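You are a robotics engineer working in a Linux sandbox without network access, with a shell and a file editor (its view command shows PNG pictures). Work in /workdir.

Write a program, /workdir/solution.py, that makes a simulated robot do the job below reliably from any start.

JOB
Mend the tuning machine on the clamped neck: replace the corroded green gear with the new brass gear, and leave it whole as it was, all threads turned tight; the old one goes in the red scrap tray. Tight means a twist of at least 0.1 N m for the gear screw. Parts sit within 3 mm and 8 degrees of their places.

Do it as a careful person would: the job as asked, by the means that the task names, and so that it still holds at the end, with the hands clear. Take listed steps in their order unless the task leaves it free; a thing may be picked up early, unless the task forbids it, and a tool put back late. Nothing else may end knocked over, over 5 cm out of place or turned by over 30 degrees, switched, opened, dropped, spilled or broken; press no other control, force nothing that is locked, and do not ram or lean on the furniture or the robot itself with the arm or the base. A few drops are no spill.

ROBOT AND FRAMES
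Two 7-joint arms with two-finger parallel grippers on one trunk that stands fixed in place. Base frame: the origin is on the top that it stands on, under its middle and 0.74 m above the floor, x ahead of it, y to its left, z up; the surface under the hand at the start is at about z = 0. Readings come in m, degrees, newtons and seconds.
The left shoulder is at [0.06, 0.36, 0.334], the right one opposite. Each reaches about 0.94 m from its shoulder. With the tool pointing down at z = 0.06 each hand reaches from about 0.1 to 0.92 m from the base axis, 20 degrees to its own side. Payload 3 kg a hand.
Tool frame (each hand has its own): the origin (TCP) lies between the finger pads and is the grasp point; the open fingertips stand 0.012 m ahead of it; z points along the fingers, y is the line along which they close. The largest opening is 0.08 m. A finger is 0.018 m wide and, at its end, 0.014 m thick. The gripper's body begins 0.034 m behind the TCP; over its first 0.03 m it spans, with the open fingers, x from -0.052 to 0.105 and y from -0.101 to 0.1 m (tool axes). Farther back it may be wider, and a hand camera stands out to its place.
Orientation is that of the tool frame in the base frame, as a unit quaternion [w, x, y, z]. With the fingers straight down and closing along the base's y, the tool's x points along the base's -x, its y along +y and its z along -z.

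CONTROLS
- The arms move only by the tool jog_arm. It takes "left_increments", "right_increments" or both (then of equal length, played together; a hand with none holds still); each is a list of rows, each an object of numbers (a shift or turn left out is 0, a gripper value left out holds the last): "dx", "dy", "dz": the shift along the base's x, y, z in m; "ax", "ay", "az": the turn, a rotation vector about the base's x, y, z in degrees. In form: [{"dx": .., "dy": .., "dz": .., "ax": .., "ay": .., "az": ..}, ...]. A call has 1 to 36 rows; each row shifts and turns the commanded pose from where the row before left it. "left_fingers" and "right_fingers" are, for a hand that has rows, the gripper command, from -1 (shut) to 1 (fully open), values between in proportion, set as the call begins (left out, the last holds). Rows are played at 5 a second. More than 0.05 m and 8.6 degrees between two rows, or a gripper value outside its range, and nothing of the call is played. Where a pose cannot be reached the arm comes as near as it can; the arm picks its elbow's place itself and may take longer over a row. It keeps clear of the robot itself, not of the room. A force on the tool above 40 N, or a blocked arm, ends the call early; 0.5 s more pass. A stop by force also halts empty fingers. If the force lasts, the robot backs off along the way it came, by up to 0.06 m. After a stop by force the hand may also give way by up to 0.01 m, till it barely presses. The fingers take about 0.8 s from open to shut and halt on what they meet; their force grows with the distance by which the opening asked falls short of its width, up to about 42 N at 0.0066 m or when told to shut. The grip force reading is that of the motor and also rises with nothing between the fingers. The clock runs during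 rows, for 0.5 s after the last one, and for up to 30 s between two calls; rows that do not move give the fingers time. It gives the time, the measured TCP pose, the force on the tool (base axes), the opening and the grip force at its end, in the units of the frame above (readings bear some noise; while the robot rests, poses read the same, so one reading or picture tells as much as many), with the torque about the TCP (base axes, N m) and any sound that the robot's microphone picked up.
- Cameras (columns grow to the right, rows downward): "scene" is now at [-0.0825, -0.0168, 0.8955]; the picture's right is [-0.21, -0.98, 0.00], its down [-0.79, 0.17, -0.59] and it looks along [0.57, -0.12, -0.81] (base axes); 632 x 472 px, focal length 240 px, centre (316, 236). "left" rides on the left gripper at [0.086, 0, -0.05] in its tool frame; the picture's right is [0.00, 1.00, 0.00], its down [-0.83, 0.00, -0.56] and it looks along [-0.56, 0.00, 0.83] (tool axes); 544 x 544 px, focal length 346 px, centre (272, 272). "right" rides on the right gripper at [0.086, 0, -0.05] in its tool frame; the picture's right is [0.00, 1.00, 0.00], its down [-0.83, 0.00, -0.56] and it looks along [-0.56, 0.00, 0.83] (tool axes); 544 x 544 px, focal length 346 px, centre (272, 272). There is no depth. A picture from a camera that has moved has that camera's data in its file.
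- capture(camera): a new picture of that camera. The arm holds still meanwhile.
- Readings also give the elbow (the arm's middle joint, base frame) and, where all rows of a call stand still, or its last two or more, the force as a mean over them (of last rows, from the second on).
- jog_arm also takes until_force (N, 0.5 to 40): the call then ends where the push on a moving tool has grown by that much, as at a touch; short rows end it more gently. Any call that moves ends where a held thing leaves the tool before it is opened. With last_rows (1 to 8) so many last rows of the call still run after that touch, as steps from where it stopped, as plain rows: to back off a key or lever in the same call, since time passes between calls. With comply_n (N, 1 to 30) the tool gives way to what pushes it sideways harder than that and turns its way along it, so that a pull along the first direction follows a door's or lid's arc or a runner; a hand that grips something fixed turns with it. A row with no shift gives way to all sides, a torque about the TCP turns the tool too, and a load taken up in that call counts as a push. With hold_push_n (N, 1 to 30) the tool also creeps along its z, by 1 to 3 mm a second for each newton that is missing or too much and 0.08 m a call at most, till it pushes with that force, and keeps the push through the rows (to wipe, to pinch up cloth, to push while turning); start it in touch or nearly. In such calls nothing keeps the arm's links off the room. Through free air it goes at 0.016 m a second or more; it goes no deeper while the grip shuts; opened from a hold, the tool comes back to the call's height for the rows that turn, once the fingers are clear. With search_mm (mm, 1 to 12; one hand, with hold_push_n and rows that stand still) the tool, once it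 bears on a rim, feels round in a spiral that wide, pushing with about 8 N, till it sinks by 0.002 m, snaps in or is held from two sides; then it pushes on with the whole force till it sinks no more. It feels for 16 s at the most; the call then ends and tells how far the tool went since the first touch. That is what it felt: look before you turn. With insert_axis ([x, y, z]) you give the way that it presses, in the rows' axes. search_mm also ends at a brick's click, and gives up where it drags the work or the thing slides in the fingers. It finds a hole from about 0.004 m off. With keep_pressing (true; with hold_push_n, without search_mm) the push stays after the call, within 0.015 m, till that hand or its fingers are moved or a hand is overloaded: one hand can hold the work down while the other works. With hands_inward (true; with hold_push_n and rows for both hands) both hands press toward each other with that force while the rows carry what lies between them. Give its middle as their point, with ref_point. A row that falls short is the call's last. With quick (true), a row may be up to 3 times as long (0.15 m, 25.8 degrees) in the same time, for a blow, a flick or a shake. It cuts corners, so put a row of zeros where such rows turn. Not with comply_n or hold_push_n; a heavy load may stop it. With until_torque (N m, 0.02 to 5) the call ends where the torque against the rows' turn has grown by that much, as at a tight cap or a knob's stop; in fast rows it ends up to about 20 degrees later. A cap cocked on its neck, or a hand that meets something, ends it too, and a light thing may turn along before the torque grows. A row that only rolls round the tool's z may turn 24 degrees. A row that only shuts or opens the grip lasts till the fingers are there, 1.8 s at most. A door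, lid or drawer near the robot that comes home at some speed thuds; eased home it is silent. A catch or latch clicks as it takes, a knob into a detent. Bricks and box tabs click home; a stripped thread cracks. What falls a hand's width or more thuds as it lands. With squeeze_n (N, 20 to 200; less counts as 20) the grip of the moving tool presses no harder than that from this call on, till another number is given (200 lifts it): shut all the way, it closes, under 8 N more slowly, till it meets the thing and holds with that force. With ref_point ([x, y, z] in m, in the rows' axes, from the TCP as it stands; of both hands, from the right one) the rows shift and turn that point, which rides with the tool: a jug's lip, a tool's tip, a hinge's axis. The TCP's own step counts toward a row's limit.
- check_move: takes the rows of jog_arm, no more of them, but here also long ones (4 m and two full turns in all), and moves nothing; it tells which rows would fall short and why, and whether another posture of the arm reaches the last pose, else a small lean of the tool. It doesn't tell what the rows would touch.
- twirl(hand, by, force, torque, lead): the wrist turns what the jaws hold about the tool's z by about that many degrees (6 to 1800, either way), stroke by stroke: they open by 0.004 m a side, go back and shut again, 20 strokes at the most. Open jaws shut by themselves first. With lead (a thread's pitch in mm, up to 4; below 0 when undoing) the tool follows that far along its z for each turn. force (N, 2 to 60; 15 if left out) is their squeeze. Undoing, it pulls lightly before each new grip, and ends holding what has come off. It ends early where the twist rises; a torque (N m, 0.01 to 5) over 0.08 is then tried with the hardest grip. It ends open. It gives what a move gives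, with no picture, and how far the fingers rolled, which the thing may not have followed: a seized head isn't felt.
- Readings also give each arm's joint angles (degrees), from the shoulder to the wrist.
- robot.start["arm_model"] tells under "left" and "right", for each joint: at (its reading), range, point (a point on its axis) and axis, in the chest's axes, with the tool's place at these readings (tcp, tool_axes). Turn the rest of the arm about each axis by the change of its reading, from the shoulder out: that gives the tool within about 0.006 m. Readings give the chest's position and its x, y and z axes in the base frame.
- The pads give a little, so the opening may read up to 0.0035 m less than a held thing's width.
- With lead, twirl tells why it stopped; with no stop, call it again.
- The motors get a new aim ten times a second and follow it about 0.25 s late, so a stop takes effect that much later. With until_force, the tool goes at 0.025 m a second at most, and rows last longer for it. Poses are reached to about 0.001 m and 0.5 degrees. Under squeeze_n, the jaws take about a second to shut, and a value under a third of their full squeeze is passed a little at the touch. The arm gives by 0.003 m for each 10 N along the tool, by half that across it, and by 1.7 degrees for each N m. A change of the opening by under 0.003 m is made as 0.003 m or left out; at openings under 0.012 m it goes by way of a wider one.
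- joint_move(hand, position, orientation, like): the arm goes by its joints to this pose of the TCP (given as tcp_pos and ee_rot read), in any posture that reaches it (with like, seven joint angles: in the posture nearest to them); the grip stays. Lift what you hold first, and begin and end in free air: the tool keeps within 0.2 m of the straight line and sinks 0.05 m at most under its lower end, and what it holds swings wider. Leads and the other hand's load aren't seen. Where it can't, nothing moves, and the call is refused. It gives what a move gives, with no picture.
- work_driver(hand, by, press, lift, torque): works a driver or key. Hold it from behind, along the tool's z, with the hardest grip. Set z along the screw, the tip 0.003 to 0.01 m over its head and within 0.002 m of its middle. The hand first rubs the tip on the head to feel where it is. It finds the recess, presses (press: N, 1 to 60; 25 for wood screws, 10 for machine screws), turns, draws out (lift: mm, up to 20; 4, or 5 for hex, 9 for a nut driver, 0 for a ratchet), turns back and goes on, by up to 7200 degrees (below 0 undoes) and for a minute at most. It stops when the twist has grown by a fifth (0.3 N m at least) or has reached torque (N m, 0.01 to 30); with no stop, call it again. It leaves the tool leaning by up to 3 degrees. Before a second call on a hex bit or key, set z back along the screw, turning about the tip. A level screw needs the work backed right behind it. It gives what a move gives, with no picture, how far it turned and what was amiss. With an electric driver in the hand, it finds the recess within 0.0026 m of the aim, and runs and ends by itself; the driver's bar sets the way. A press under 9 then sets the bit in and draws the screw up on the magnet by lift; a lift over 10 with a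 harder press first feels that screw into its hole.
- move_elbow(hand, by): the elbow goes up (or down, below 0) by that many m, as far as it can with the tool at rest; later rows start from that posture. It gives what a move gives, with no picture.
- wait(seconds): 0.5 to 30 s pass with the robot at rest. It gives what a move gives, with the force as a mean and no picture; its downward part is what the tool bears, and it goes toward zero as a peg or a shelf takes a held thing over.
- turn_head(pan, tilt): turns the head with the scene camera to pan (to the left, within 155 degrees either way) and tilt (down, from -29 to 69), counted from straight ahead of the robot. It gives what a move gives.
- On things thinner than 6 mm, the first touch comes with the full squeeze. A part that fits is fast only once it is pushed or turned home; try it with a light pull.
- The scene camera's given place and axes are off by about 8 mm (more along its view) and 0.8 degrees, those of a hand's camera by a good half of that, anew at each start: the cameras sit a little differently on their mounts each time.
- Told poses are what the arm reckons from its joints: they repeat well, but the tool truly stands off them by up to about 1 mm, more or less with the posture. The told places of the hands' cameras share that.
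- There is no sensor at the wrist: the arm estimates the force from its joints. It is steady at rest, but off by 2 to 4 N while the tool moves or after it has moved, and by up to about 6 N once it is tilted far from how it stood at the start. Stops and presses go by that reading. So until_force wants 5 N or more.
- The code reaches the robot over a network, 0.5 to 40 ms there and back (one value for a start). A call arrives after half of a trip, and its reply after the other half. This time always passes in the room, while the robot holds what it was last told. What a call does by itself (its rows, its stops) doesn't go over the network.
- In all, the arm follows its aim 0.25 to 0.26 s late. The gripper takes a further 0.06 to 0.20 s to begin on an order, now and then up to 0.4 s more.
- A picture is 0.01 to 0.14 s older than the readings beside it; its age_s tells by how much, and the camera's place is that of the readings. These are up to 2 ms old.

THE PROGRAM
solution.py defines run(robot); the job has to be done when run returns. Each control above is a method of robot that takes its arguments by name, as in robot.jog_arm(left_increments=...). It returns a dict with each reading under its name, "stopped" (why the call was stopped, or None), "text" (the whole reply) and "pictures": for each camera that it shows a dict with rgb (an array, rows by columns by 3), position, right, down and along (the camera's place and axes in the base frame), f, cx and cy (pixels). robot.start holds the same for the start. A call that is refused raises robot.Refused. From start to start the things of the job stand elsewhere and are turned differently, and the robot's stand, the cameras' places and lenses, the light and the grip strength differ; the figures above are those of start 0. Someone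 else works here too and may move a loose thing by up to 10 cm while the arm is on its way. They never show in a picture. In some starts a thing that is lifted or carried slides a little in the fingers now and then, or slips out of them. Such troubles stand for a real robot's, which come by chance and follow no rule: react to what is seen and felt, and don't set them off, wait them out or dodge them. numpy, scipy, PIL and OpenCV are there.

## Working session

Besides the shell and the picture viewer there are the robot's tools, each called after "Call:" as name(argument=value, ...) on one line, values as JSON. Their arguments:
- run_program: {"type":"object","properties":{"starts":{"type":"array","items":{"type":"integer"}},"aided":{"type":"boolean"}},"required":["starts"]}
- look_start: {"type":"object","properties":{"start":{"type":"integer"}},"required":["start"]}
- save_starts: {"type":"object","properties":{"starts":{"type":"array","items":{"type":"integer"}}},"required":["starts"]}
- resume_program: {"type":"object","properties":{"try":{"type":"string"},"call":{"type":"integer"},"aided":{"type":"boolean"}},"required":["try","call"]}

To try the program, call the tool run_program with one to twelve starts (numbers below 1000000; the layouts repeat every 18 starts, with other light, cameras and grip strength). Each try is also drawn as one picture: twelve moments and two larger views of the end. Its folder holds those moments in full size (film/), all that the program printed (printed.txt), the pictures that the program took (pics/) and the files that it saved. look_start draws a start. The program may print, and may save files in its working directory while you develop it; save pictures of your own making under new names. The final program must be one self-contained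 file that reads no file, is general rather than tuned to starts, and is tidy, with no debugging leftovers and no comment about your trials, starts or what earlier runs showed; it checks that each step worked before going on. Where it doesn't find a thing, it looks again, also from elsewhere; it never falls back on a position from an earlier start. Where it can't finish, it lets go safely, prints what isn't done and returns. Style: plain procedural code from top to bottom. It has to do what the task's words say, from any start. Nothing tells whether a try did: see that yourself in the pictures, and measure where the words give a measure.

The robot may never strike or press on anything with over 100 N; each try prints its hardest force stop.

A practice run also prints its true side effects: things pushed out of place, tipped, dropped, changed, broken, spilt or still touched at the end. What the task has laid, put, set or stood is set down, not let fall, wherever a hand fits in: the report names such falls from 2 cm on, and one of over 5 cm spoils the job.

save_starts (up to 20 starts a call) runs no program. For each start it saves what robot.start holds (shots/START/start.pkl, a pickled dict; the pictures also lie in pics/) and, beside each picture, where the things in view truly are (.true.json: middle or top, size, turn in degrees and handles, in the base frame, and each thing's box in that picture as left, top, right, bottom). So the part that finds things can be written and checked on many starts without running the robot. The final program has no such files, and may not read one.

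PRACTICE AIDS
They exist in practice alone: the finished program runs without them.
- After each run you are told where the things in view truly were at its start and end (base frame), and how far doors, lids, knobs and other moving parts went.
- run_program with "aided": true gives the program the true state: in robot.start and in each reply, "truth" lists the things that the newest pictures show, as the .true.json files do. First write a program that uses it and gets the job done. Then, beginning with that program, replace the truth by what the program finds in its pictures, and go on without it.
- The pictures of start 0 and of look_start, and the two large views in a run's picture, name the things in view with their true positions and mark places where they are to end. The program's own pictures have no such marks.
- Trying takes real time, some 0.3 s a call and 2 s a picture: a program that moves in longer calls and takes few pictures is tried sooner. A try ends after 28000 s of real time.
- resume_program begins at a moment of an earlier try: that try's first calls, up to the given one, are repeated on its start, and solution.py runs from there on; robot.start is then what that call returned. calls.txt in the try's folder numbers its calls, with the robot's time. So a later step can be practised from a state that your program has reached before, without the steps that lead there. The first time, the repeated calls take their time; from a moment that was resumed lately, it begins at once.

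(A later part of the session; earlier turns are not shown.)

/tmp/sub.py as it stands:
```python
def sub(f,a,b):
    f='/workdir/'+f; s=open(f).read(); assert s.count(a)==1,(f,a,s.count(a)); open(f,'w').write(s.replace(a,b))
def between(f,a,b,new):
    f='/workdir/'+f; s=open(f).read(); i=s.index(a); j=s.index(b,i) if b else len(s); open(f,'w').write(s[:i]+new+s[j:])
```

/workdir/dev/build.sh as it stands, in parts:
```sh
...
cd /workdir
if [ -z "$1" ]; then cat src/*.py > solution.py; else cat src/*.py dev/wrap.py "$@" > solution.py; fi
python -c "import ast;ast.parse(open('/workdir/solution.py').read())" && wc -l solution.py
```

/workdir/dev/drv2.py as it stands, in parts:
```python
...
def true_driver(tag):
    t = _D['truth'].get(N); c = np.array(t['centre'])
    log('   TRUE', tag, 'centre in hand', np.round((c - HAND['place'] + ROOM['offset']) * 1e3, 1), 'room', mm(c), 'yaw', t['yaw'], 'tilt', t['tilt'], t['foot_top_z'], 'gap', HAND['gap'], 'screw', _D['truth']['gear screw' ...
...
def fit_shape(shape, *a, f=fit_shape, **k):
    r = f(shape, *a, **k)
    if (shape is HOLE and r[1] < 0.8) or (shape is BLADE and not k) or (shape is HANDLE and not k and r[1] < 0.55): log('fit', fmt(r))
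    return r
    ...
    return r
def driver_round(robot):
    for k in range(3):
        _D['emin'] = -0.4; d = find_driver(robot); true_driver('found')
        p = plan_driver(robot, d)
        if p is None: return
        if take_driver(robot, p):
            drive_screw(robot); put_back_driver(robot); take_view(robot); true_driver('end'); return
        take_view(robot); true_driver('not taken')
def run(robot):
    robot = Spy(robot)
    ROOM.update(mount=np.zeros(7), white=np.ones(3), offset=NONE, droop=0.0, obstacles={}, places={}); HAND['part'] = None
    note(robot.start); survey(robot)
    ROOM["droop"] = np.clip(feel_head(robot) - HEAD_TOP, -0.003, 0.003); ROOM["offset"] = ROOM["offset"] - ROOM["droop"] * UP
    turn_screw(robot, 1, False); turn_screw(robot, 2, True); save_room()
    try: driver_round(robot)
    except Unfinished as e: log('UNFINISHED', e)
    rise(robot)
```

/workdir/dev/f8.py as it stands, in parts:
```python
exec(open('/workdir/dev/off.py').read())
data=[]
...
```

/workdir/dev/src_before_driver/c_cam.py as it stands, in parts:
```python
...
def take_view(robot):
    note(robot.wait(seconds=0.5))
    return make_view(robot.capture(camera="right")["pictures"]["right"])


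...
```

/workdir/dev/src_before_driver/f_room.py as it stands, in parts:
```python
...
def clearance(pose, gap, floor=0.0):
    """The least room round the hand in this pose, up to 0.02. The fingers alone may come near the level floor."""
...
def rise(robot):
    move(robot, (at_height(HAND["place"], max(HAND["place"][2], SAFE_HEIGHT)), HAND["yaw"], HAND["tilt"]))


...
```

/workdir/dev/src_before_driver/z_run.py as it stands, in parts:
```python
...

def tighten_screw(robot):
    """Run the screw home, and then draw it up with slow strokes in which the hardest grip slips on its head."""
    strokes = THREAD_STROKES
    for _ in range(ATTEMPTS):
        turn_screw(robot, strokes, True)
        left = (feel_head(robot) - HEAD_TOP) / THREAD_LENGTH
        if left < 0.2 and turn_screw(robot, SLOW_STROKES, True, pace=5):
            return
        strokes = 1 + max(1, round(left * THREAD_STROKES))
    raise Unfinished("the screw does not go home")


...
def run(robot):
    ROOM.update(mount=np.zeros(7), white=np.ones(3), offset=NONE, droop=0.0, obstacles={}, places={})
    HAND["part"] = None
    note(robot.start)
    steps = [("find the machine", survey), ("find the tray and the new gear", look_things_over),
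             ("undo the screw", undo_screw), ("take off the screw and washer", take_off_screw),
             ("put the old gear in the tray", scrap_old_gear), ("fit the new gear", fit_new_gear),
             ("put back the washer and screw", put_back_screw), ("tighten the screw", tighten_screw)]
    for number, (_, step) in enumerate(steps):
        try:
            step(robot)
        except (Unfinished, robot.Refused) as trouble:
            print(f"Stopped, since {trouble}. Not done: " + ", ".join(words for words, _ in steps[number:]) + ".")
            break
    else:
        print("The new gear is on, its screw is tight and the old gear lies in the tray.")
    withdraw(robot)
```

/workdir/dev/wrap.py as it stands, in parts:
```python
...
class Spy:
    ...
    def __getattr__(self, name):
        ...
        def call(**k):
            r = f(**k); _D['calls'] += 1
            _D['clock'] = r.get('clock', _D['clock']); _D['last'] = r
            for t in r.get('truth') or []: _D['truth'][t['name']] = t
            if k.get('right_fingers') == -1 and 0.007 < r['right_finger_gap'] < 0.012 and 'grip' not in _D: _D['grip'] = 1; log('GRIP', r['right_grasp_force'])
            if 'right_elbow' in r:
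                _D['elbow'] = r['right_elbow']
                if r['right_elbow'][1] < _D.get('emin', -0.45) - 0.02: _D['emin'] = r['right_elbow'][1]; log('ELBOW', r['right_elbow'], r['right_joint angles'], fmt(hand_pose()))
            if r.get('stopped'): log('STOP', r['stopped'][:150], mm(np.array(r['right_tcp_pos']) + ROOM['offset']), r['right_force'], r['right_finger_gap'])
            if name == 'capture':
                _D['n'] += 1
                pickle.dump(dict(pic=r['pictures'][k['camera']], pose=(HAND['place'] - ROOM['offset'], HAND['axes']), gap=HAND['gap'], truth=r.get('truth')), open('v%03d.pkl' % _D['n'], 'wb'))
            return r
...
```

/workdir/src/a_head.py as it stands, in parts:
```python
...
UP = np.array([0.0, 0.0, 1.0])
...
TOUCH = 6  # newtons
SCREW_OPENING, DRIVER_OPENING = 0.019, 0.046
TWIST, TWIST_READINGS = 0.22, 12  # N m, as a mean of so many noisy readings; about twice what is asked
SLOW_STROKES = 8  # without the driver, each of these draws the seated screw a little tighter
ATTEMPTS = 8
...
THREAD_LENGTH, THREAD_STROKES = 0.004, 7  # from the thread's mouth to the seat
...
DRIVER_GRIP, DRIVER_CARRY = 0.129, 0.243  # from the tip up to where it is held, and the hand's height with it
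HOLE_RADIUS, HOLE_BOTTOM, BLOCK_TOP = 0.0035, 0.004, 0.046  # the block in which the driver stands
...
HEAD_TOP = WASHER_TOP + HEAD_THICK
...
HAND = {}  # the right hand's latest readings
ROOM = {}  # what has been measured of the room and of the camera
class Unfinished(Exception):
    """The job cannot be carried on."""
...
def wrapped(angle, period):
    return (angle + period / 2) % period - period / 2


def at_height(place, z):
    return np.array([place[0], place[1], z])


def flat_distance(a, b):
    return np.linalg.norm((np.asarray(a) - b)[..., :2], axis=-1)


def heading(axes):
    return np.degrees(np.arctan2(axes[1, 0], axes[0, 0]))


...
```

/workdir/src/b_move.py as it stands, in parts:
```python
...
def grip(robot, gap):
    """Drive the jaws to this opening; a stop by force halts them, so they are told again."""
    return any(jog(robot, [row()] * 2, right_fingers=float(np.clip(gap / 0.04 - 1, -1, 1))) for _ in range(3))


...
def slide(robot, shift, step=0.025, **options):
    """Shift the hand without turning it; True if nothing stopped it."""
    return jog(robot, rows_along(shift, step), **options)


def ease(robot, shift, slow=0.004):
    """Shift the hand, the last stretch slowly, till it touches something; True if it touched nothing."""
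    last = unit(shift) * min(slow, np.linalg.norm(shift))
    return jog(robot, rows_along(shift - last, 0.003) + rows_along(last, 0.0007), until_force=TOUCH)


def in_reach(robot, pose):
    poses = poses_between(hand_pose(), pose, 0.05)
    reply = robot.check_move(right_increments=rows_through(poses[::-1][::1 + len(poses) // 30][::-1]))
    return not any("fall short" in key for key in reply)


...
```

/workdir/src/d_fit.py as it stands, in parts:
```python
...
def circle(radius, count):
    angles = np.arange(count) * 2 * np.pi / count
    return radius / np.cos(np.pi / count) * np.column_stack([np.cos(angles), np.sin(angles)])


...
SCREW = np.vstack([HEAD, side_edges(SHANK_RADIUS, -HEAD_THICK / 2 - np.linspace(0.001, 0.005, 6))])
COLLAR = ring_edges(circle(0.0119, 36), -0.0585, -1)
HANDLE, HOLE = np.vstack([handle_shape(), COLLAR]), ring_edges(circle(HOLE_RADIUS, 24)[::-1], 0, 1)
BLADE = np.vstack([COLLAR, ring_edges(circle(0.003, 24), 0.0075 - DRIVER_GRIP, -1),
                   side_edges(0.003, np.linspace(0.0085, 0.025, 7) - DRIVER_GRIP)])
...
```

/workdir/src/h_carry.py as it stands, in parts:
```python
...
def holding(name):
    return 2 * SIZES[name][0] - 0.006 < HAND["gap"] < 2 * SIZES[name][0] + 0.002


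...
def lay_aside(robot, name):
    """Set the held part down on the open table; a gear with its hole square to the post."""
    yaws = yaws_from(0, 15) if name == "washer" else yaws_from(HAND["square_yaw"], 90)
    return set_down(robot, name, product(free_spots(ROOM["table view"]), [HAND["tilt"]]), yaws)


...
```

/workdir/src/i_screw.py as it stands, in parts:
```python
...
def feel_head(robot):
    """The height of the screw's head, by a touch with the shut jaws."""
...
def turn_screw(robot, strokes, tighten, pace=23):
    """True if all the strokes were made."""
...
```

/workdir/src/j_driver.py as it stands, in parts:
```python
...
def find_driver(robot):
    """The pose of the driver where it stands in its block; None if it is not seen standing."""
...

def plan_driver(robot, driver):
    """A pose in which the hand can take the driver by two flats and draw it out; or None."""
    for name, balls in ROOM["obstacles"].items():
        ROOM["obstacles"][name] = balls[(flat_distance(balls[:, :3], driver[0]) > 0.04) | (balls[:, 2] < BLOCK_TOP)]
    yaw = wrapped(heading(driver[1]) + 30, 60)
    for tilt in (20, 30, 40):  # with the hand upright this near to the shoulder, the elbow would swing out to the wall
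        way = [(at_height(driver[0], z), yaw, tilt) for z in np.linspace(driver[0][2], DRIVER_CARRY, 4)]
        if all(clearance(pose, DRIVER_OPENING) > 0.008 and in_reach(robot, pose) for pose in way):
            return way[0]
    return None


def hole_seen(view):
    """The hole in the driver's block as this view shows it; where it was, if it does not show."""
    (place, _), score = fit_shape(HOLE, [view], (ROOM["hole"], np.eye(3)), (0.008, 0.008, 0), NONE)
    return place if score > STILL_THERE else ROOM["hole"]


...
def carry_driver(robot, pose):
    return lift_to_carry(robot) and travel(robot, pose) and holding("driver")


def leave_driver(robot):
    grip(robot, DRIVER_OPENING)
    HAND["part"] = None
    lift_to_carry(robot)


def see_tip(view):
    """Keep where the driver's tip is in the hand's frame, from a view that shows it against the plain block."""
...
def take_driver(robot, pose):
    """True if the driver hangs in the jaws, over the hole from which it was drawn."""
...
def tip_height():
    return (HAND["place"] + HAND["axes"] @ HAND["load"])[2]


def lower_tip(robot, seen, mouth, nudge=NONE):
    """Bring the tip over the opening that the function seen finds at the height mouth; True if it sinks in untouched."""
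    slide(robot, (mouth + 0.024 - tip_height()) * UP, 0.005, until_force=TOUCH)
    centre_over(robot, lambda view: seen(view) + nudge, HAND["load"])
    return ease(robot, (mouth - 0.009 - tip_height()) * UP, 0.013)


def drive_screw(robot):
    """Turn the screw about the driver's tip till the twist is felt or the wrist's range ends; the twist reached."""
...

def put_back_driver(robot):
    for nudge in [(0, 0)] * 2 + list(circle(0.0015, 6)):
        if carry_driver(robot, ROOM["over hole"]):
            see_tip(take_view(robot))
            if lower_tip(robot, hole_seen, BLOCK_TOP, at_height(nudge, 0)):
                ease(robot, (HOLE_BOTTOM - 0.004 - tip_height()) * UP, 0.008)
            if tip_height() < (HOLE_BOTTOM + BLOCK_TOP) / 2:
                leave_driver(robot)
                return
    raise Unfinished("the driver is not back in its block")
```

```bash
cd /workdir; python - <<'E'
import sys; sys.path.insert(0,'/workdir/dev')
from sub import *
sub('src/d_fit.py', 'circle(0.0119, 36), -0.0585, -1)', 'circle(0.0123, 36), -0.0575, -1)')
between('src/j_driver.py', 'def plan_driver', 'def hole_seen', '''def plan_driver(robot, driver):
    """A pose in which the hand can take the driver by two flats and draw it out; or None.

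    The hand is always tilted: upright, this near to the shoulder, it would make the elbow swing out to the wall.
    """
    tall, yaw = ROOM["obstacles"]["tall"], wrapped(heading(driver[1]) + 30, 60)
    ROOM["obstacles"]["tall"] = tall[flat_distance(tall[:, :3], driver[0]) > 0.04]
    ways = [[(at_height(driver[0], z), yaw, tilt) for z in np.linspace(driver[0][2], DRIVER_CARRY, 4)]
            for tilt in (10, 20, 30, 40)]
    ways = [way for way in ways if all(clearance(pose, DRIVER_OPENING) > 0.008 for pose in way)]
    ROOM["obstacles"]["tall"] = tall
    return next((way[0] for way in ways if all(in_reach(robot, pose) for pose in way)), None)


''')
between('src/j_driver.py', 'def put_back_driver', None, '''def put_back_driver(robot):
    """Stand the driver in its hole again, unless it has slipped out of the jaws."""
    for nudge in [(0, 0)] * 2 + list(circle(0.0015, 6)):
        if carry_driver(robot, ROOM["over hole"]):
            see_tip(take_view(robot))
            if lower_tip(robot, hole_seen, BLOCK_TOP, at_height(nudge, 0)):
                ease(robot, (HOLE_BOTTOM - 0.004 - tip_height()) * UP, 0.008)
        if not holding("driver") or tip_height() < (HOLE_BOTTOM + BLOCK_TOP) / 2:
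            leave_driver(robot)
            return
    raise Unfinished("the driver does not go back into its block")
''')
between('src/z_run.py', 'def tighten_screw', 'def run(robot)', '''def run_screw_home(robot):
    strokes = THREAD_STROKES
    for _ in range(ATTEMPTS):
        turn_screw(robot, strokes, True)
        left = (feel_head(robot) - HEAD_TOP) / THREAD_LENGTH
        if left < 0.2:
            return
        strokes = 1 + max(1, round(left * THREAD_STROKES))
    raise Unfinished("the screw does not go home")


def tighten_screw(robot):
    """With the driver, through which the twist can be felt; failing that, as far as the fingers can."""
    tight = False
    for _ in range(ATTEMPTS):
        driver = find_driver(robot)
        if tight and driver:
            return
        pose = driver and plan_driver(robot, driver)
        if not pose:
            break
        if take_driver(robot, pose):
            tight = drive_screw(robot) >= TWIST
            put_back_driver(robot)
    if tight:
        raise Unfinished("the screw is tight, but the driver does not stand in its block")
    turn_screw(robot, SLOW_STROKES, True, pace=5)
    raise Unfinished("the driver cannot be used, and the twist that the fingers gave the screw is too small to be felt")


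def withdraw(robot):
    """Put down whatever is still held, and lift the open hand clear."""
    with suppress(Unfinished):
        if HAND["part"] == "driver":
            put_back_driver(robot)
        elif HAND["part"] and holding(HAND["part"]):
            lay_aside(robot, HAND["part"])
    if HAND["part"] and holding(HAND["part"]):  # no free place: it is left on whatever lies under it
        slide(robot, -HAND["place"][2] * UP, 0.002, until_force=TOUCH)
    grip(robot, HAND["gap"] + 0.006)
    rise(robot)


''')
sub('src/z_run.py', '''("put back the washer and screw", put_back_screw), ("tighten the screw", tighten_screw)]''', '''("put back the washer and screw", put_back_screw), ("run the screw home", run_screw_home),
             ("tighten the screw and put the driver back", tighten_screw)]''')
between('dev/drv2.py', 'def driver_round', 'def run', '''def driver_round(robot):
    _D['emin'] = -0.39; tighten_screw(robot); true_driver('end')
''')
sub('dev/drv2.py', "(shape is BLADE and not k)", "(shape is BLADE and not k and r[1] < 0.6)")
sub('dev/wrap.py', "_D.get('emin', -0.45) - 0.02", "_D.get('emin', -0.39) - 0.015")
E
dev/build.sh dev/drv2.py
```

```text
1476 solution.py
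```

Call:
run_program(starts=[24,9,17,7,42,11,29,3], aided=true)

```text
start 24: the program ran to its end; ended at 386 s after 360 calls; force stops 0; side effects: none; picture: runs/037_start24/film.png
truly, at the start (base frame, m): new brass gear middle [0.505, -0.35, 0.004], turned -76.0 degrees; thick gear washer middle [0.579, -0.255, 0.072], turned 180.0 degrees; gear screw middle [0.579, -0.255, 0.071], turned -180.0 degrees; corroded green gear middle [0.579, -0.255, 0.066], turned 180.0 degrees; tray top [0.502, -0.21, 0.004], turned -56.0 degrees; leaflet middle [0.349, -0.589, 0.133], turned 174.0 degrees; green cross screwdriver middle [0.244, -0.346, 0.082], turned -180.0 degrees; red scrap tray middle [0.502, -0.21, 0.011], turned -56.0 degrees
truly, at the end (base frame, m): new brass gear middle [0.505, -0.35, 0.004], turned -76.0 degrees; thick gear washer middle [0.579, -0.255, 0.072], turned 170.0 degrees; gear screw middle [0.579, -0.255, 0.071], turned 110.0 degrees; corroded green gear middle [0.579, -0.255, 0.066], turned 176.0 degrees; tray top [0.502, -0.21, 0.004], turned -56.0 degrees; green cross screwdriver middle [0.245, -0.346, 0.082], turned 176.0 degrees; leaflet middle [0.349, -0.589, 0.133], turned 174.0 degrees; red scrap tray middle [0.502, -0.21, 0.011], turned -56.0 degrees

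start 9: the program ran to its end; ended at 239 s after 212 calls; force stops 0; side effects: none; picture: runs/037_start9/film.png
truly, at the start (base frame, m): new brass gear middle [0.538, 0.01, 0.004], turned 160.0 degrees; thick gear washer middle [0.629, -0.055, 0.072], turned 180.0 degrees; gear screw middle [0.629, -0.055, 0.071], turned -180.0 degrees; corroded green gear middle [0.629, -0.055, 0.066], turned 180.0 degrees; tray top [0.442, -0.009, 0.004], turned -57.0 degrees; leaflet middle [0.389, -0.344, 0.133], turned -178.0 degrees; green cross screwdriver middle [0.294, -0.146, 0.082], turned -180.0 degrees; red scrap tray middle [0.442, -0.009, 0.011], turned -57.0 degrees
truly, at the end (base frame, m): new brass gear middle [0.538, 0.01, 0.004], turned 160.0 degrees; thick gear washer middle [0.629, -0.055, 0.072], turned 169.0 degrees; gear screw middle [0.629, -0.055, 0.071], turned 120.0 degrees; corroded green gear middle [0.629, -0.055, 0.066], turned 176.0 degrees; tray top [0.442, -0.009, 0.004], turned -57.0 degrees; green cross screwdriver middle [0.296, -0.144, 0.082], turned 178.0 degrees; leaflet middle [0.389, -0.344, 0.133], turned -178.0 degrees; red scrap tray middle [0.442, -0.009, 0.011], turned -57.0 degrees

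start 17: the program ran to its end; ended at 228 s after 199 calls; force stops 0; side effects: none; picture: runs/037_start17/film.png
truly, at the start (base frame, m): new brass gear middle [0.422, -0.13, 0.004], turned 55.0 degrees; thick gear washer middle [0.629, -0.105, 0.072], turned 180.0 degrees; gear screw middle [0.629, -0.105, 0.071], turned -180.0 degrees; corroded green gear middle [0.629, -0.105, 0.066], turned 180.0 degrees; tray top [0.523, -0.031, 0.004], turned -70.0 degrees; leaflet middle [0.405, -0.405, 0.133], turned 173.0 degrees; red scrap tray middle [0.523, -0.031, 0.011], turned -70.0 degrees; green cross screwdriver middle [0.294, -0.196, 0.082], turned -180.0 degrees
truly, at the end (base frame, m): new brass gear middle [0.422, -0.13, 0.004], turned 55.0 degrees; corroded green gear middle [0.629, -0.105, 0.066], turned 178.0 degrees; tray top [0.523, -0.031, 0.004], turned -70.0 degrees; green cross screwdriver middle [0.293, -0.196, 0.082], turned -178.0 degrees; leaflet middle [0.405, -0.405, 0.133], turned 173.0 degrees; red scrap tray middle [0.523, -0.031, 0.011], turned -70.0 degrees

start 7: the program ran to its end; ended at 236 s after 203 calls; force stops 0; side effects: none; picture: runs/037_start7/film.png
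truly, at the start (base frame, m): new brass gear middle [0.428, 0.011, 0.004], turned 40.0 degrees; thick gear washer middle [0.629, -0.055, 0.072], turned 180.0 degrees; gear screw middle [0.629, -0.055, 0.071], turned -180.0 degrees; corroded green gear middle [0.629, -0.055, 0.066], turned 180.0 degrees; tray top [0.55, -0.005, 0.004], turned 96.0 degrees; leaflet middle [0.388, -0.391, 0.133], turned -179.0 degrees; red scrap tray middle [0.55, -0.005, 0.011], turned 96.0 degrees; green cross screwdriver middle [0.294, -0.146, 0.082], turned -180.0 degrees
truly, at the end (base frame, m): new brass gear middle [0.428, 0.011, 0.004], turned 40.0 degrees; thick gear washer middle [0.629, -0.055, 0.072], turned 172.0 degrees; gear screw middle [0.629, -0.055, 0.071], turned 126.0 degrees; corroded green gear middle [0.629, -0.055, 0.066], turned 177.0 degrees; tray top [0.55, -0.005, 0.004], turned 96.0 degrees; green cross screwdriver middle [0.292, -0.146, 0.082], turned -172.0 degrees; leaflet middle [0.388, -0.391, 0.133], turned -179.0 degrees; red scrap tray middle [0.55, -0.005, 0.011], turned 96.0 degrees

start 42: the program ran to its end; ended at 277 s after 252 calls; force stops 0; side effects: none; picture: runs/037_start42/film.png
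truly, at the start (base frame, m): new brass gear middle [0.505, -0.35, 0.004], turned -76.0 degrees; thick gear washer middle [0.579, -0.255, 0.072], turned 180.0 degrees; gear screw middle [0.579, -0.255, 0.071], turned -180.0 degrees; corroded green gear middle [0.579, -0.255, 0.066], turned 180.0 degrees; tray top [0.502, -0.21, 0.004], turned -56.0 degrees; leaflet middle [0.349, -0.589, 0.133], turned 174.0 degrees; green cross screwdriver middle [0.244, -0.346, 0.082], turned -180.0 degrees; red scrap tray middle [0.502, -0.21, 0.011], turned -56.0 degrees
truly, at the end (base frame, m): new brass gear middle [0.505, -0.35, 0.004], turned -76.0 degrees; thick gear washer middle [0.579, -0.255, 0.072], turned 164.0 degrees; gear screw middle [0.579, -0.255, 0.071], turned 93.0 degrees; corroded green gear middle [0.579, -0.255, 0.066], turned 174.0 degrees; tray top [0.502, -0.21, 0.004], turned -56.0 degrees; green cross screwdriver middle [0.243, -0.346, 0.082], turned 180.0 degrees; leaflet middle [0.349, -0.589, 0.133], turned 174.0 degrees; red scrap tray middle [0.502, -0.21, 0.011], turned -56.0 degrees

start 11: the program ran to its end; ended at 230 s after 199 calls; force stops 0; side effects: none; picture: runs/037_start11/film.png
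truly, at the start (base frame, m): new brass gear middle [0.512, -0.116, 0.004], turned 18.0 degrees; thick gear washer middle [0.629, -0.055, 0.072], turned 180.0 degrees; gear screw middle [0.629, -0.055, 0.071], turned 180.0 degrees; corroded green gear middle [0.629, -0.055, 0.066], turned 180.0 degrees; tray top [0.419, 0.024, 0.004], turned 69.0 degrees; leaflet middle [0.399, -0.345, 0.133], turned -178.0 degrees; green cross screwdriver middle [0.294, -0.146, 0.082], turned 180.0 degrees; red scrap tray middle [0.419, 0.024, 0.011], turned 69.0 degrees
truly, at the end (base frame, m): new brass gear middle [0.512, -0.116, 0.004], turned 18.0 degrees; thick gear washer middle [0.629, -0.056, 0.072], turned 175.0 degrees; gear screw middle [0.629, -0.055, 0.071], turned 120.0 degrees; corroded green gear middle [0.629, -0.055, 0.066], turned 178.0 degrees; tray top [0.419, 0.024, 0.004], turned 69.0 degrees; green cross screwdriver middle [0.293, -0.146, 0.082], turned 180.0 degrees; leaflet middle [0.399, -0.345, 0.133], turned -178.0 degrees; red scrap tray middle [0.419, 0.024, 0.011], turned 69.0 degrees

start 29: the program ran to its end; ended at 217 s after 180 calls; force stops 0; side effects: none; picture: runs/037_start29/film.png
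truly, at the start (base frame, m): new brass gear middle [0.512, -0.115, 0.004], turned 18.0 degrees; corroded green gear middle [0.629, -0.055, 0.066], turned 180.0 degrees; tray top [0.419, 0.024, 0.004], turned 69.0 degrees; leaflet middle [0.399, -0.345, 0.133], turned -178.0 degrees; green cross screwdriver middle [0.294, -0.146, 0.082], turned -180.0 degrees; red scrap tray middle [0.419, 0.024, 0.011], turned 69.0 degrees
truly, at the end (base frame, m): new brass gear middle [0.512, -0.115, 0.004], turned 18.0 degrees; corroded green gear middle [0.629, -0.055, 0.066], turned 178.0 degrees; tray top [0.419, 0.024, 0.004], turned 69.0 degrees; green cross screwdriver middle [0.293, -0.145, 0.082], turned 176.0 degrees; leaflet middle [0.399, -0.345, 0.133], turned -178.0 degrees; red scrap tray middle [0.419, 0.024, 0.011], turned 69.0 degrees

start 3: the program ran to its end; ended at 241 s after 218 calls; force stops 0; side effects: none; picture: runs/037_start3/film.png
truly, at the start (base frame, m): new brass gear middle [0.527, -0.196, 0.004], turned 164.0 degrees; thick gear washer middle [0.629, -0.105, 0.072], turned 180.0 degrees; corroded green gear middle [0.629, -0.105, 0.066], turned 180.0 degrees; tray top [0.396, -0.074, 0.004], turned 155.0 degrees; leaflet middle [0.416, -0.4, 0.133], turned 179.0 degrees; green cross screwdriver middle [0.294, -0.196, 0.082], turned -180.0 degrees; red scrap tray middle [0.396, -0.074, 0.011], turned 155.0 degrees
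truly, at the end (base frame, m): new brass gear middle [0.527, -0.196, 0.004], turned 164.0 degrees; tray top [0.396, -0.074, 0.004], turned 155.0 degrees; green cross screwdriver middle [0.293, -0.195, 0.082], turned 177.0 degrees; leaflet middle [0.416, -0.4, 0.133], turned 179.0 degrees; red scrap tray middle [0.396, -0.074, 0.011], turned 155.0 degrees
```

```bash
cd /workdir; dev/D $(cd runs; ls -d 037*)
```

```text
== 037_start11
 76.6  GRIP 44.8
 131.7  < plan_driver  -> [(-335.2 -91.4 133.0), -0.2625, 10]
 154.3  TRUE load [  -0.8  -1.4 -129.8] h [ -0.4  -0.6 -50.8] room (0.0 0.8 192.0) yaw -15.0 tilt 1 [0.114, 0.269] screw 135.0
 165.9  STOP row 23 TOUCH (1.1 1.4 204.5) [-0.8, -0.3, -1.0] 0.0248
 188.3  to yaw 113 tw  [ 2 -1 15 36] sd 0.045 Fz [7 4] z [204.5 203.5]
 188.3  < drive_screw  -> 0.2508
 195.4  TRUE load [  1.3  1.6 -129.2] h [  0.1  0.5 -51.7] room (-333.0 -89.2 191.0) yaw 180.0 tilt 1 [0.114, 0.269] screw 120.0
 211.2  STOP row 20 TOUCH (-336.8 -91.4 133.0) [0.5, 1.0, 0.5] 0.0248
 227.8  TRUE end h [ -38.6  32.6 -141.8] room (-336.0 -90.2 82.0) yaw 180.0 tilt 1 [0.004, 0.159] screw 120.0
== 037_start17
 84.1  GRIP 43.3
 134.7  < plan_driver  -> [(-335.1 -91.8 133.0), 1.918, 10]
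 156.8  TRUE load [  -1.7  -1.4 -129.5] h [ -0.5  -0.4 -50.5] room (0.1 0.2 192.0) yaw -15.0 tilt 1 [0.114, 0.269] screw 136.0
 165.5  STOP row 21 TOUCH (1.3 1.8 204.4) [0.4, -0.8, -1.7] 0.0246
 187.5  to yaw 113 tw  [ 7  4 14 36] sd 0.063 Fz [3 2] z [204.1 203. ]
 187.5  < drive_screw  -> 0.2492
 194.3  TRUE load [  1.8  1.4 -129.5] h [  0.2  0.7 -51.1] room (-334.9 -89.8 191.0) yaw -178.0 tilt 1 [0.113, 0.269] screw 120.0
 209.7  STOP row 20 TOUCH (-336.5 -91.2 132.5) [1.6, 1.4, -1.2] 0.0246
 226.4  TRUE end h [ -38.4  32.8 -142.2] room (-335.9 -90.8 82.0) yaw -178.0 tilt 1 [0.004, 0.159] screw 120.0
== 037_start24
 84.8  GRIP 32.9
 88.3  ELBOW [0.264, -0.426, 0.5801] [-32.6, 29.0, 41.4, 129.6, -36.4, 32.8, -158.6] [(-0.1 0.8 86.8), -54.92, 0.004014]
 136.3  < plan_driver  -> [(-335.5 -92.8 133.0), -2.655, 30]
 158.5  TRUE load [  -2.2  -0.8 -130.4] h [ -0.9  -0.3 -50.8] room (-1.3 -0.8 193.0) yaw -15.0 tilt 0 [0.115, 0.27] screw 151.0
 169.1  STOP row 21 TOUCH (3.7 0.3 206.0) [1.8, -0.4, 3.5] 0.025
 246.0  to yaw -40 tw  [-10 -11 -10 -13  0  1  -3  -1  -6  6  18  10  16  13  11  11  12] sd 0.055 Fz [10  7] z [206.1 206.3]
 246.0  < drive_screw  -> 0.1142
 252.5  TRUE load [  1.6  -0.6 -128.9] h [  0.9  1.4 -51.9] room (-334.3 -89.8 191.0) yaw 177.0 tilt 0 [0.114, 0.269] screw 151.0
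 270.3  STOP row 19 TOUCH (-336.7 -91.8 132.1) [0.5, 2.5, 0.9] 0.025
 287.2  < plan_driver  -> [(-336.0 -91.4 133.0), -3.951, 30]
 309.8  TRUE load [  -0.8  1.1 -130.1] h [ -0.9  0.5 -51.8] room (-1.3 1.2 191.0) yaw -14.0 tilt 0 [0.114, 0.269] screw 151.0
 318.2  STOP row 20 TOUCH (1.5 -1.3 204.7) [0.5, -1.2, 2.2] 0.025
 343.8  to yaw 103 tw  [-6  1  8 13 38] sd 0.051 Fz [ 7 10] z [204.1 204. ]
 343.8  < drive_screw  -> 0.255
 350.7  TRUE load [  1.3  -0.8 -130. ] h [  1.5  0.7 -52. ] room (-336.3 -89.8 190.0) yaw 177.0 tilt 0 [0.113, 0.268] screw 110.0
 366.6  STOP row 22 TOUCH (-336.9 -90.8 132.7) [1.1, -0.7, 3.1] 0.025
 383.4  TRUE end h [ -37.6  34.1 -141.5] room (-334.3 -90.8 82.0) yaw 176.0 tilt 1 [0.004, 0.159] screw 110.0
== 037_start29
 82.7  GRIP 23.6
 128.4  < plan_driver  -> [(-335.1 -91.7 133.0), -3.458, 10]
 150.9  TRUE load [  -1.2  -0.3 -128.7] h [ -0.5  -0.4 -50.5] room (-0.6 0.5 192.0) yaw -15.0 tilt 0 [0.114, 0.269] screw 160.0
 159.8  STOP row 22 TOUCH (1.1 0.5 204.4) [0.5, -1.2, -1.3] 0.025
 175.0  to yaw 133 tw  [16 29] sd 0.042 Fz [2 2] z [203.3 203.2]
 175.0  < drive_screw  -> 0.2258
 182.6  TRUE load [  1.7  0.7 -128.9] h [  0.9  1.  -51.1] room (-334.6 -91.5 191.0) yaw 176.0 tilt 1 [0.113, 0.269] screw 139.0
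 197.8  STOP row 18 TOUCH (-336.4 -90.4 132.9) [1.1, -0.9, 0.3] 0.025
 214.7  TRUE end h [ -37.9  33.2 -141.4] room (-336.6 -89.5 82.0) yaw 176.0 tilt 1 [0.004, 0.159] screw 139.0
== 037_start3
 87.1  GRIP 28.8
 139.0  < plan_driver  -> [(-335.3 -91.6 133.0), -3.13, 10]
 161.6  TRUE load [  0.5  -1.3 -128.2] h [ -0.4  -0.3 -52. ] room (1.4 -0.2 191.0) yaw -15.0 tilt 1 [0.114, 0.269] screw 152.0
 171.9  STOP row 17 TOUCH (-0.7 1.2 204.6) [0.3, -0.2, 0.5] 0.0249
 198.3  to yaw 102 tw  [-16  -1  11  18  27] sd 0.067 Fz [4 3] z [203.7 203.6]
 198.3  < drive_screw  -> 0.2258
 205.0  TRUE load [  -0.3  0.6 -128.2] h [  0.5  0.8 -51.3] room (-333.6 -92.2 191.0) yaw 177.0 tilt 0 [0.113, 0.268] screw 108.0
 222.0  STOP row 19 TOUCH (-335.0 -90.2 132.8) [0.7, 0.6, 2.1] 0.0249
 238.7  TRUE end h [ -37.6  31.  -140.7] room (-335.6 -90.2 82.0) yaw 177.0 tilt 1 [0.004, 0.159] screw 108.0
== 037_start42
 81.3  GRIP 20.8
 84.8  ELBOW [0.2662, -0.429, 0.5778] [-33.4, 29.8, 42.4, 128.9, -37.5, 34.4, -158.0] [(-0.2 -0.1 87.2), -55.13, 0.1986]
 131.7  < plan_driver  -> [(-334.9 -91.4 133.0), -0.7862, 30]
 148.3  fit [[(-334.2 -91.7 237.3), h-0.8 l0.6], 0.5911]
 154.4  TRUE load [  -1.1  0.4 -133. ] h [  0.6  -0.3 -51.6] room (0.9 1.2 192.0) yaw -14.0 tilt 0 [0.115, 0.27] screw 162.0
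 163.7  STOP row 24 TOUCH (1.2 -0.3 205.3) [0.1, 0.3, 0.7] 0.0248
 231.6  to yaw -4 tw  [ -1  0 -12  -8  -8 -12 -14 -16  -8  -2  0  6  22  26] sd 0.061 Fz [5 1] z [204.6 203.6]
 231.6  < drive_screw  -> 0.24
 238.1  TRUE load [  1.  0.5 -131.8] h [ -0.6  0.7 -50.9] room (-336.1 -90.8 192.0) yaw -180.0 tilt 0 [0.114, 0.269] screw 93.0
 257.2  STOP row 22 TOUCH (-336.5 -91.0 132.7) [1.5, -1.5, 0.9] 0.0248
 274.4  TRUE end h [ -37.1  31.4 -141.4] room (-337.1 -90.8 82.0) yaw 180.0 tilt 1 [0.004, 0.159] screw 93.0
== 037_start7
 86.5  GRIP 33.2
 138.9  < plan_driver  -> [(-335.2 -91.4 133.0), 7.555, 10]
 161.5  TRUE load [  -0.9  -1.4 -129.6] h [ -0.6  0.3 -50.6] room (-1.4 1.5 192.0) yaw -21.0 tilt 1 [0.114, 0.269] screw 151.0
 173.0  STOP row 22 TOUCH (0.8 0.6 204.3) [0.5, 0.0, 1.9] 0.0248
 193.6  to yaw 119 tw  [ 7 16 31] sd 0.032 Fz [4 5] z [203.2 203.2]
 193.6  < drive_screw  -> 0.2333
 200.7  TRUE load [  2.1  1.4 -130.5] h [ -0.8  0.  -51.4] room (-336.4 -91.5 192.0) yaw -172.0 tilt 1 [0.114, 0.27] screw 126.0
 216.5  STOP row 20 TOUCH (-336.8 -91.1 132.4) [1.7, 0.9, 1.6] 0.0248
 233.5  TRUE end h [ -37.4  32.3 -140.8] room (-337.4 -90.5 82.0) yaw -172.0 tilt 2 [0.004, 0.159] screw 126.0
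== 037_start9
 88.0  GRIP 24.3
 141.1  < plan_driver  -> [(-334.8 -92.4 133.0), -2.235, 10]
 163.6  TRUE load [  -0.4  -0.6 -128.6] h [  0.4  -1.  -52.7] room (2.3 -1.4 190.0) yaw -15.0 tilt 0 [0.113, 0.268] screw 161.0
 174.6  STOP row 20 TOUCH (0.1 0.8 205.5) [1.8, -0.5, 1.3] 0.0249
 197.2  to yaw 113 tw  [ 8 18 20 29] sd 0.069 Fz [4 4] z [204.2 204. ]
 197.2  < drive_screw  -> 0.2442
 204.4  TRUE load [  0.8  0.3 -128.8] h [  0.6  -0.  -52.2] room (-332.7 -93.4 191.0) yaw 178.0 tilt 0 [0.113, 0.268] screw 120.0
 220.0  STOP row 20 TOUCH (-335.3 -90.7 133.4) [-0.2, 0.7, 2.2] 0.0249
 236.7  TRUE end h [ -38.5  31.9 -141.7] room (-331.7 -90.4 82.0) yaw 178.0 tilt 2 [0.003, 0.16] screw 120.0
```

```bash
cd /workdir && ls -la . src dev && cat dev/build.sh && wc -l src/*.py
```

```text
.:
total 104
drwxr-xr-x   8 agent agent  4096 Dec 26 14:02 .
drwxr-xr-x  22 root  root   4096 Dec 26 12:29 ..
drwxr-xr-x   3 agent agent  4096 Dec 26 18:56 dev
drwxr-xr-x   2 agent agent  4096 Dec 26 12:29 pics
drwxr-xr-x 154 agent agent  4096 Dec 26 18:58 runs
drwxr-xr-x  20 agent agent  4096 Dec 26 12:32 shots
-rw-r--r--   1 agent agent 70520 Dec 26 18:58 solution.py
drwxr-xr-x   2 agent agent  4096 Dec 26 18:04 src
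drwxr-xr-x   3 agent agent  4096 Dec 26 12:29 start0

dev:
total 252
drwxr-xr-x 3 agent agent  4096 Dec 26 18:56 .
drwxr-xr-x 8 agent agent  4096 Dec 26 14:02 ..
-rwxr-xr-x 1 agent agent   414 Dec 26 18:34 D
-rwxr-xr-x 1 agent agent   387 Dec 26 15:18 L
-rwxr-xr-x 1 agent agent   301 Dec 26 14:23 build.sh
-rw-r--r-- 1 agent agent  2674 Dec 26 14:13 cal.pkl
-rw-r--r-- 1 agent agent  1577 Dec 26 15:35 calrep.py
-rw-r--r-- 1 agent agent   658 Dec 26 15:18 cases.py
-rw-r--r-- 1 agent agent  1321 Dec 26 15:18 det.py
-rw-r--r-- 1 agent agent  1843 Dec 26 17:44 drv0.py
-rw-r--r-- 1 agent agent   943 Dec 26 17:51 drv1.py
-rw-r--r-- 1 agent agent  1932 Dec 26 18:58 drv2.py
-rw-r--r-- 1 agent agent   672 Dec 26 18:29 drv3.py
-rw-r--r-- 1 agent agent  1468 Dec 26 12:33 e1.py
-rw-r--r-- 1 agent agent  1703 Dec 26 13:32 e10.py
-rw-r--r-- 1 agent agent  2974 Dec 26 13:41 e11.py
-rw-r--r-- 1 agent agent  1443 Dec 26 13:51 e12.py
-rw-r--r-- 1 agent agent  1134 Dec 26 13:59 e13.py
-rw-r--r-- 1 agent agent  1927 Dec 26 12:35 e2.py
-rw-r--r-- 1 agent agent   312 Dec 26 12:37 e3.py
-rw-r--r-- 1 agent agent   772 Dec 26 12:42 e4.py
-rw-r--r-- 1 agent agent  2666 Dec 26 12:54 e5.py
-rw-r--r-- 1 agent agent  2457 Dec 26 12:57 e6.py
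-rw-r--r-- 1 agent agent  1590 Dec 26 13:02 e7.py
-rw-r--r-- 1 agent agent  1254 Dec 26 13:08 e8.py
-rw-r--r-- 1 agent agent   857 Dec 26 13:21 e9.py
-rw-r--r-- 1 agent agent   535 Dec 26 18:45 elb.py
-rw-r--r-- 1 agent agent  2325 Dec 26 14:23 f1.py
-rw-r--r-- 1 agent agent  1331 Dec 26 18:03 f2.py
-rw-r--r-- 1 agent agent   543 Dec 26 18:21 f3.py
-rw-r--r-- 1 agent agent   608 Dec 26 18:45 f4.py
-rw-r--r-- 1 agent agent  1017 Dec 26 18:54 f5.py
-rw-r--r-- 1 agent agent  1314 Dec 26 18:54 f6.py
-rw-r--r-- 1 agent agent   825 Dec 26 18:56 f7.py
-rw-r--r-- 1 agent agent  1181 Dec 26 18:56 f8.py
-rw-r--r-- 1 agent agent 57690 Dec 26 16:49 fallback_025.py
-rw-r--r-- 1 agent agent  1087 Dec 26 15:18 full.py
-rw-r--r-- 1 agent agent  2717 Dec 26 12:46 lib0.py
-rw-r--r-- 1 agent agent  4040 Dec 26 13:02 lib1.py
-rw-r--r-- 1 agent agent  1760 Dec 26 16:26 meas.py
-rw-r--r-- 1 agent agent  2322 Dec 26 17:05 meas2.py
-rw-r--r-- 1 agent agent   612 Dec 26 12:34 mos.py
-rw-r--r-- 1 agent agent  1850 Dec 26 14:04 mounts.pkl
-rw-r--r-- 1 agent agent  1633 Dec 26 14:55 off.py
-rw-r--r-- 1 agent agent   684 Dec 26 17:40 pull.py
drwxr-xr-x 2 agent agent  4096 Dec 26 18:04 src_before_driver
-rw-r--r-- 1 agent agent   273 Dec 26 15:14 sub.py
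-rw-r--r-- 1 agent agent  1107 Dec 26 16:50 tq.py
-rw-r--r-- 1 agent agent  2951 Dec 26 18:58 wrap.py

src:
total 96
drwxr-xr-x 2 agent agent 4096 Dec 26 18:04 .
drwxr-xr-x 8 agent agent 4096 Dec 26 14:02 ..
-rw-r--r-- 1 agent agent 5512 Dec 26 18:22 a_head.py
-rw-r--r-- 1 agent agent 3574 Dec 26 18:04 b_move.py
-rw-r--r-- 1 agent agent 5869 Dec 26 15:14 c_cam.py
-rw-r--r-- 1 agent agent 6848 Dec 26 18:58 d_fit.py
-rw-r--r-- 1 agent agent 4729 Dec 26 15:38 e_find.py
-rw-r--r-- 1 agent agent 8888 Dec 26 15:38 f_room.py
-rw-r--r-- 1 agent agent 8463 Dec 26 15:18 g_parts.py
-rw-r--r-- 1 agent agent 7931 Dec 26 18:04 h_carry.py
-rw-r--r-- 1 agent agent 2037 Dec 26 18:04 i_screw.py
-rw-r--r-- 1 agent agent 5636 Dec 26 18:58 j_driver.py
-rw-r--r-- 1 agent agent 6150 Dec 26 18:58 z_run.py
#!/bin/bash
# build.sh            -> final program ; build.sh dev/x.py -> sources + wrapper + x
cd /workdir
if [ -z "$1" ]; then cat src/*.py > solution.py; else cat src/*.py dev/wrap.py "$@" > solution.py; fi
python -c "import ast;ast.parse(open('/workdir/solution.py').read())" && wc -l solution.py
  118 src/a_head.py
   87 src/b_move.py
  142 src/c_cam.py
  121 src/d_fit.py
   86 src/e_find.py
  176 src/f_room.py
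  169 src/g_parts.py
  168 src/h_carry.py
   55 src/i_screw.py
  117 src/j_driver.py
  151 src/z_run.py
 1390 total
```

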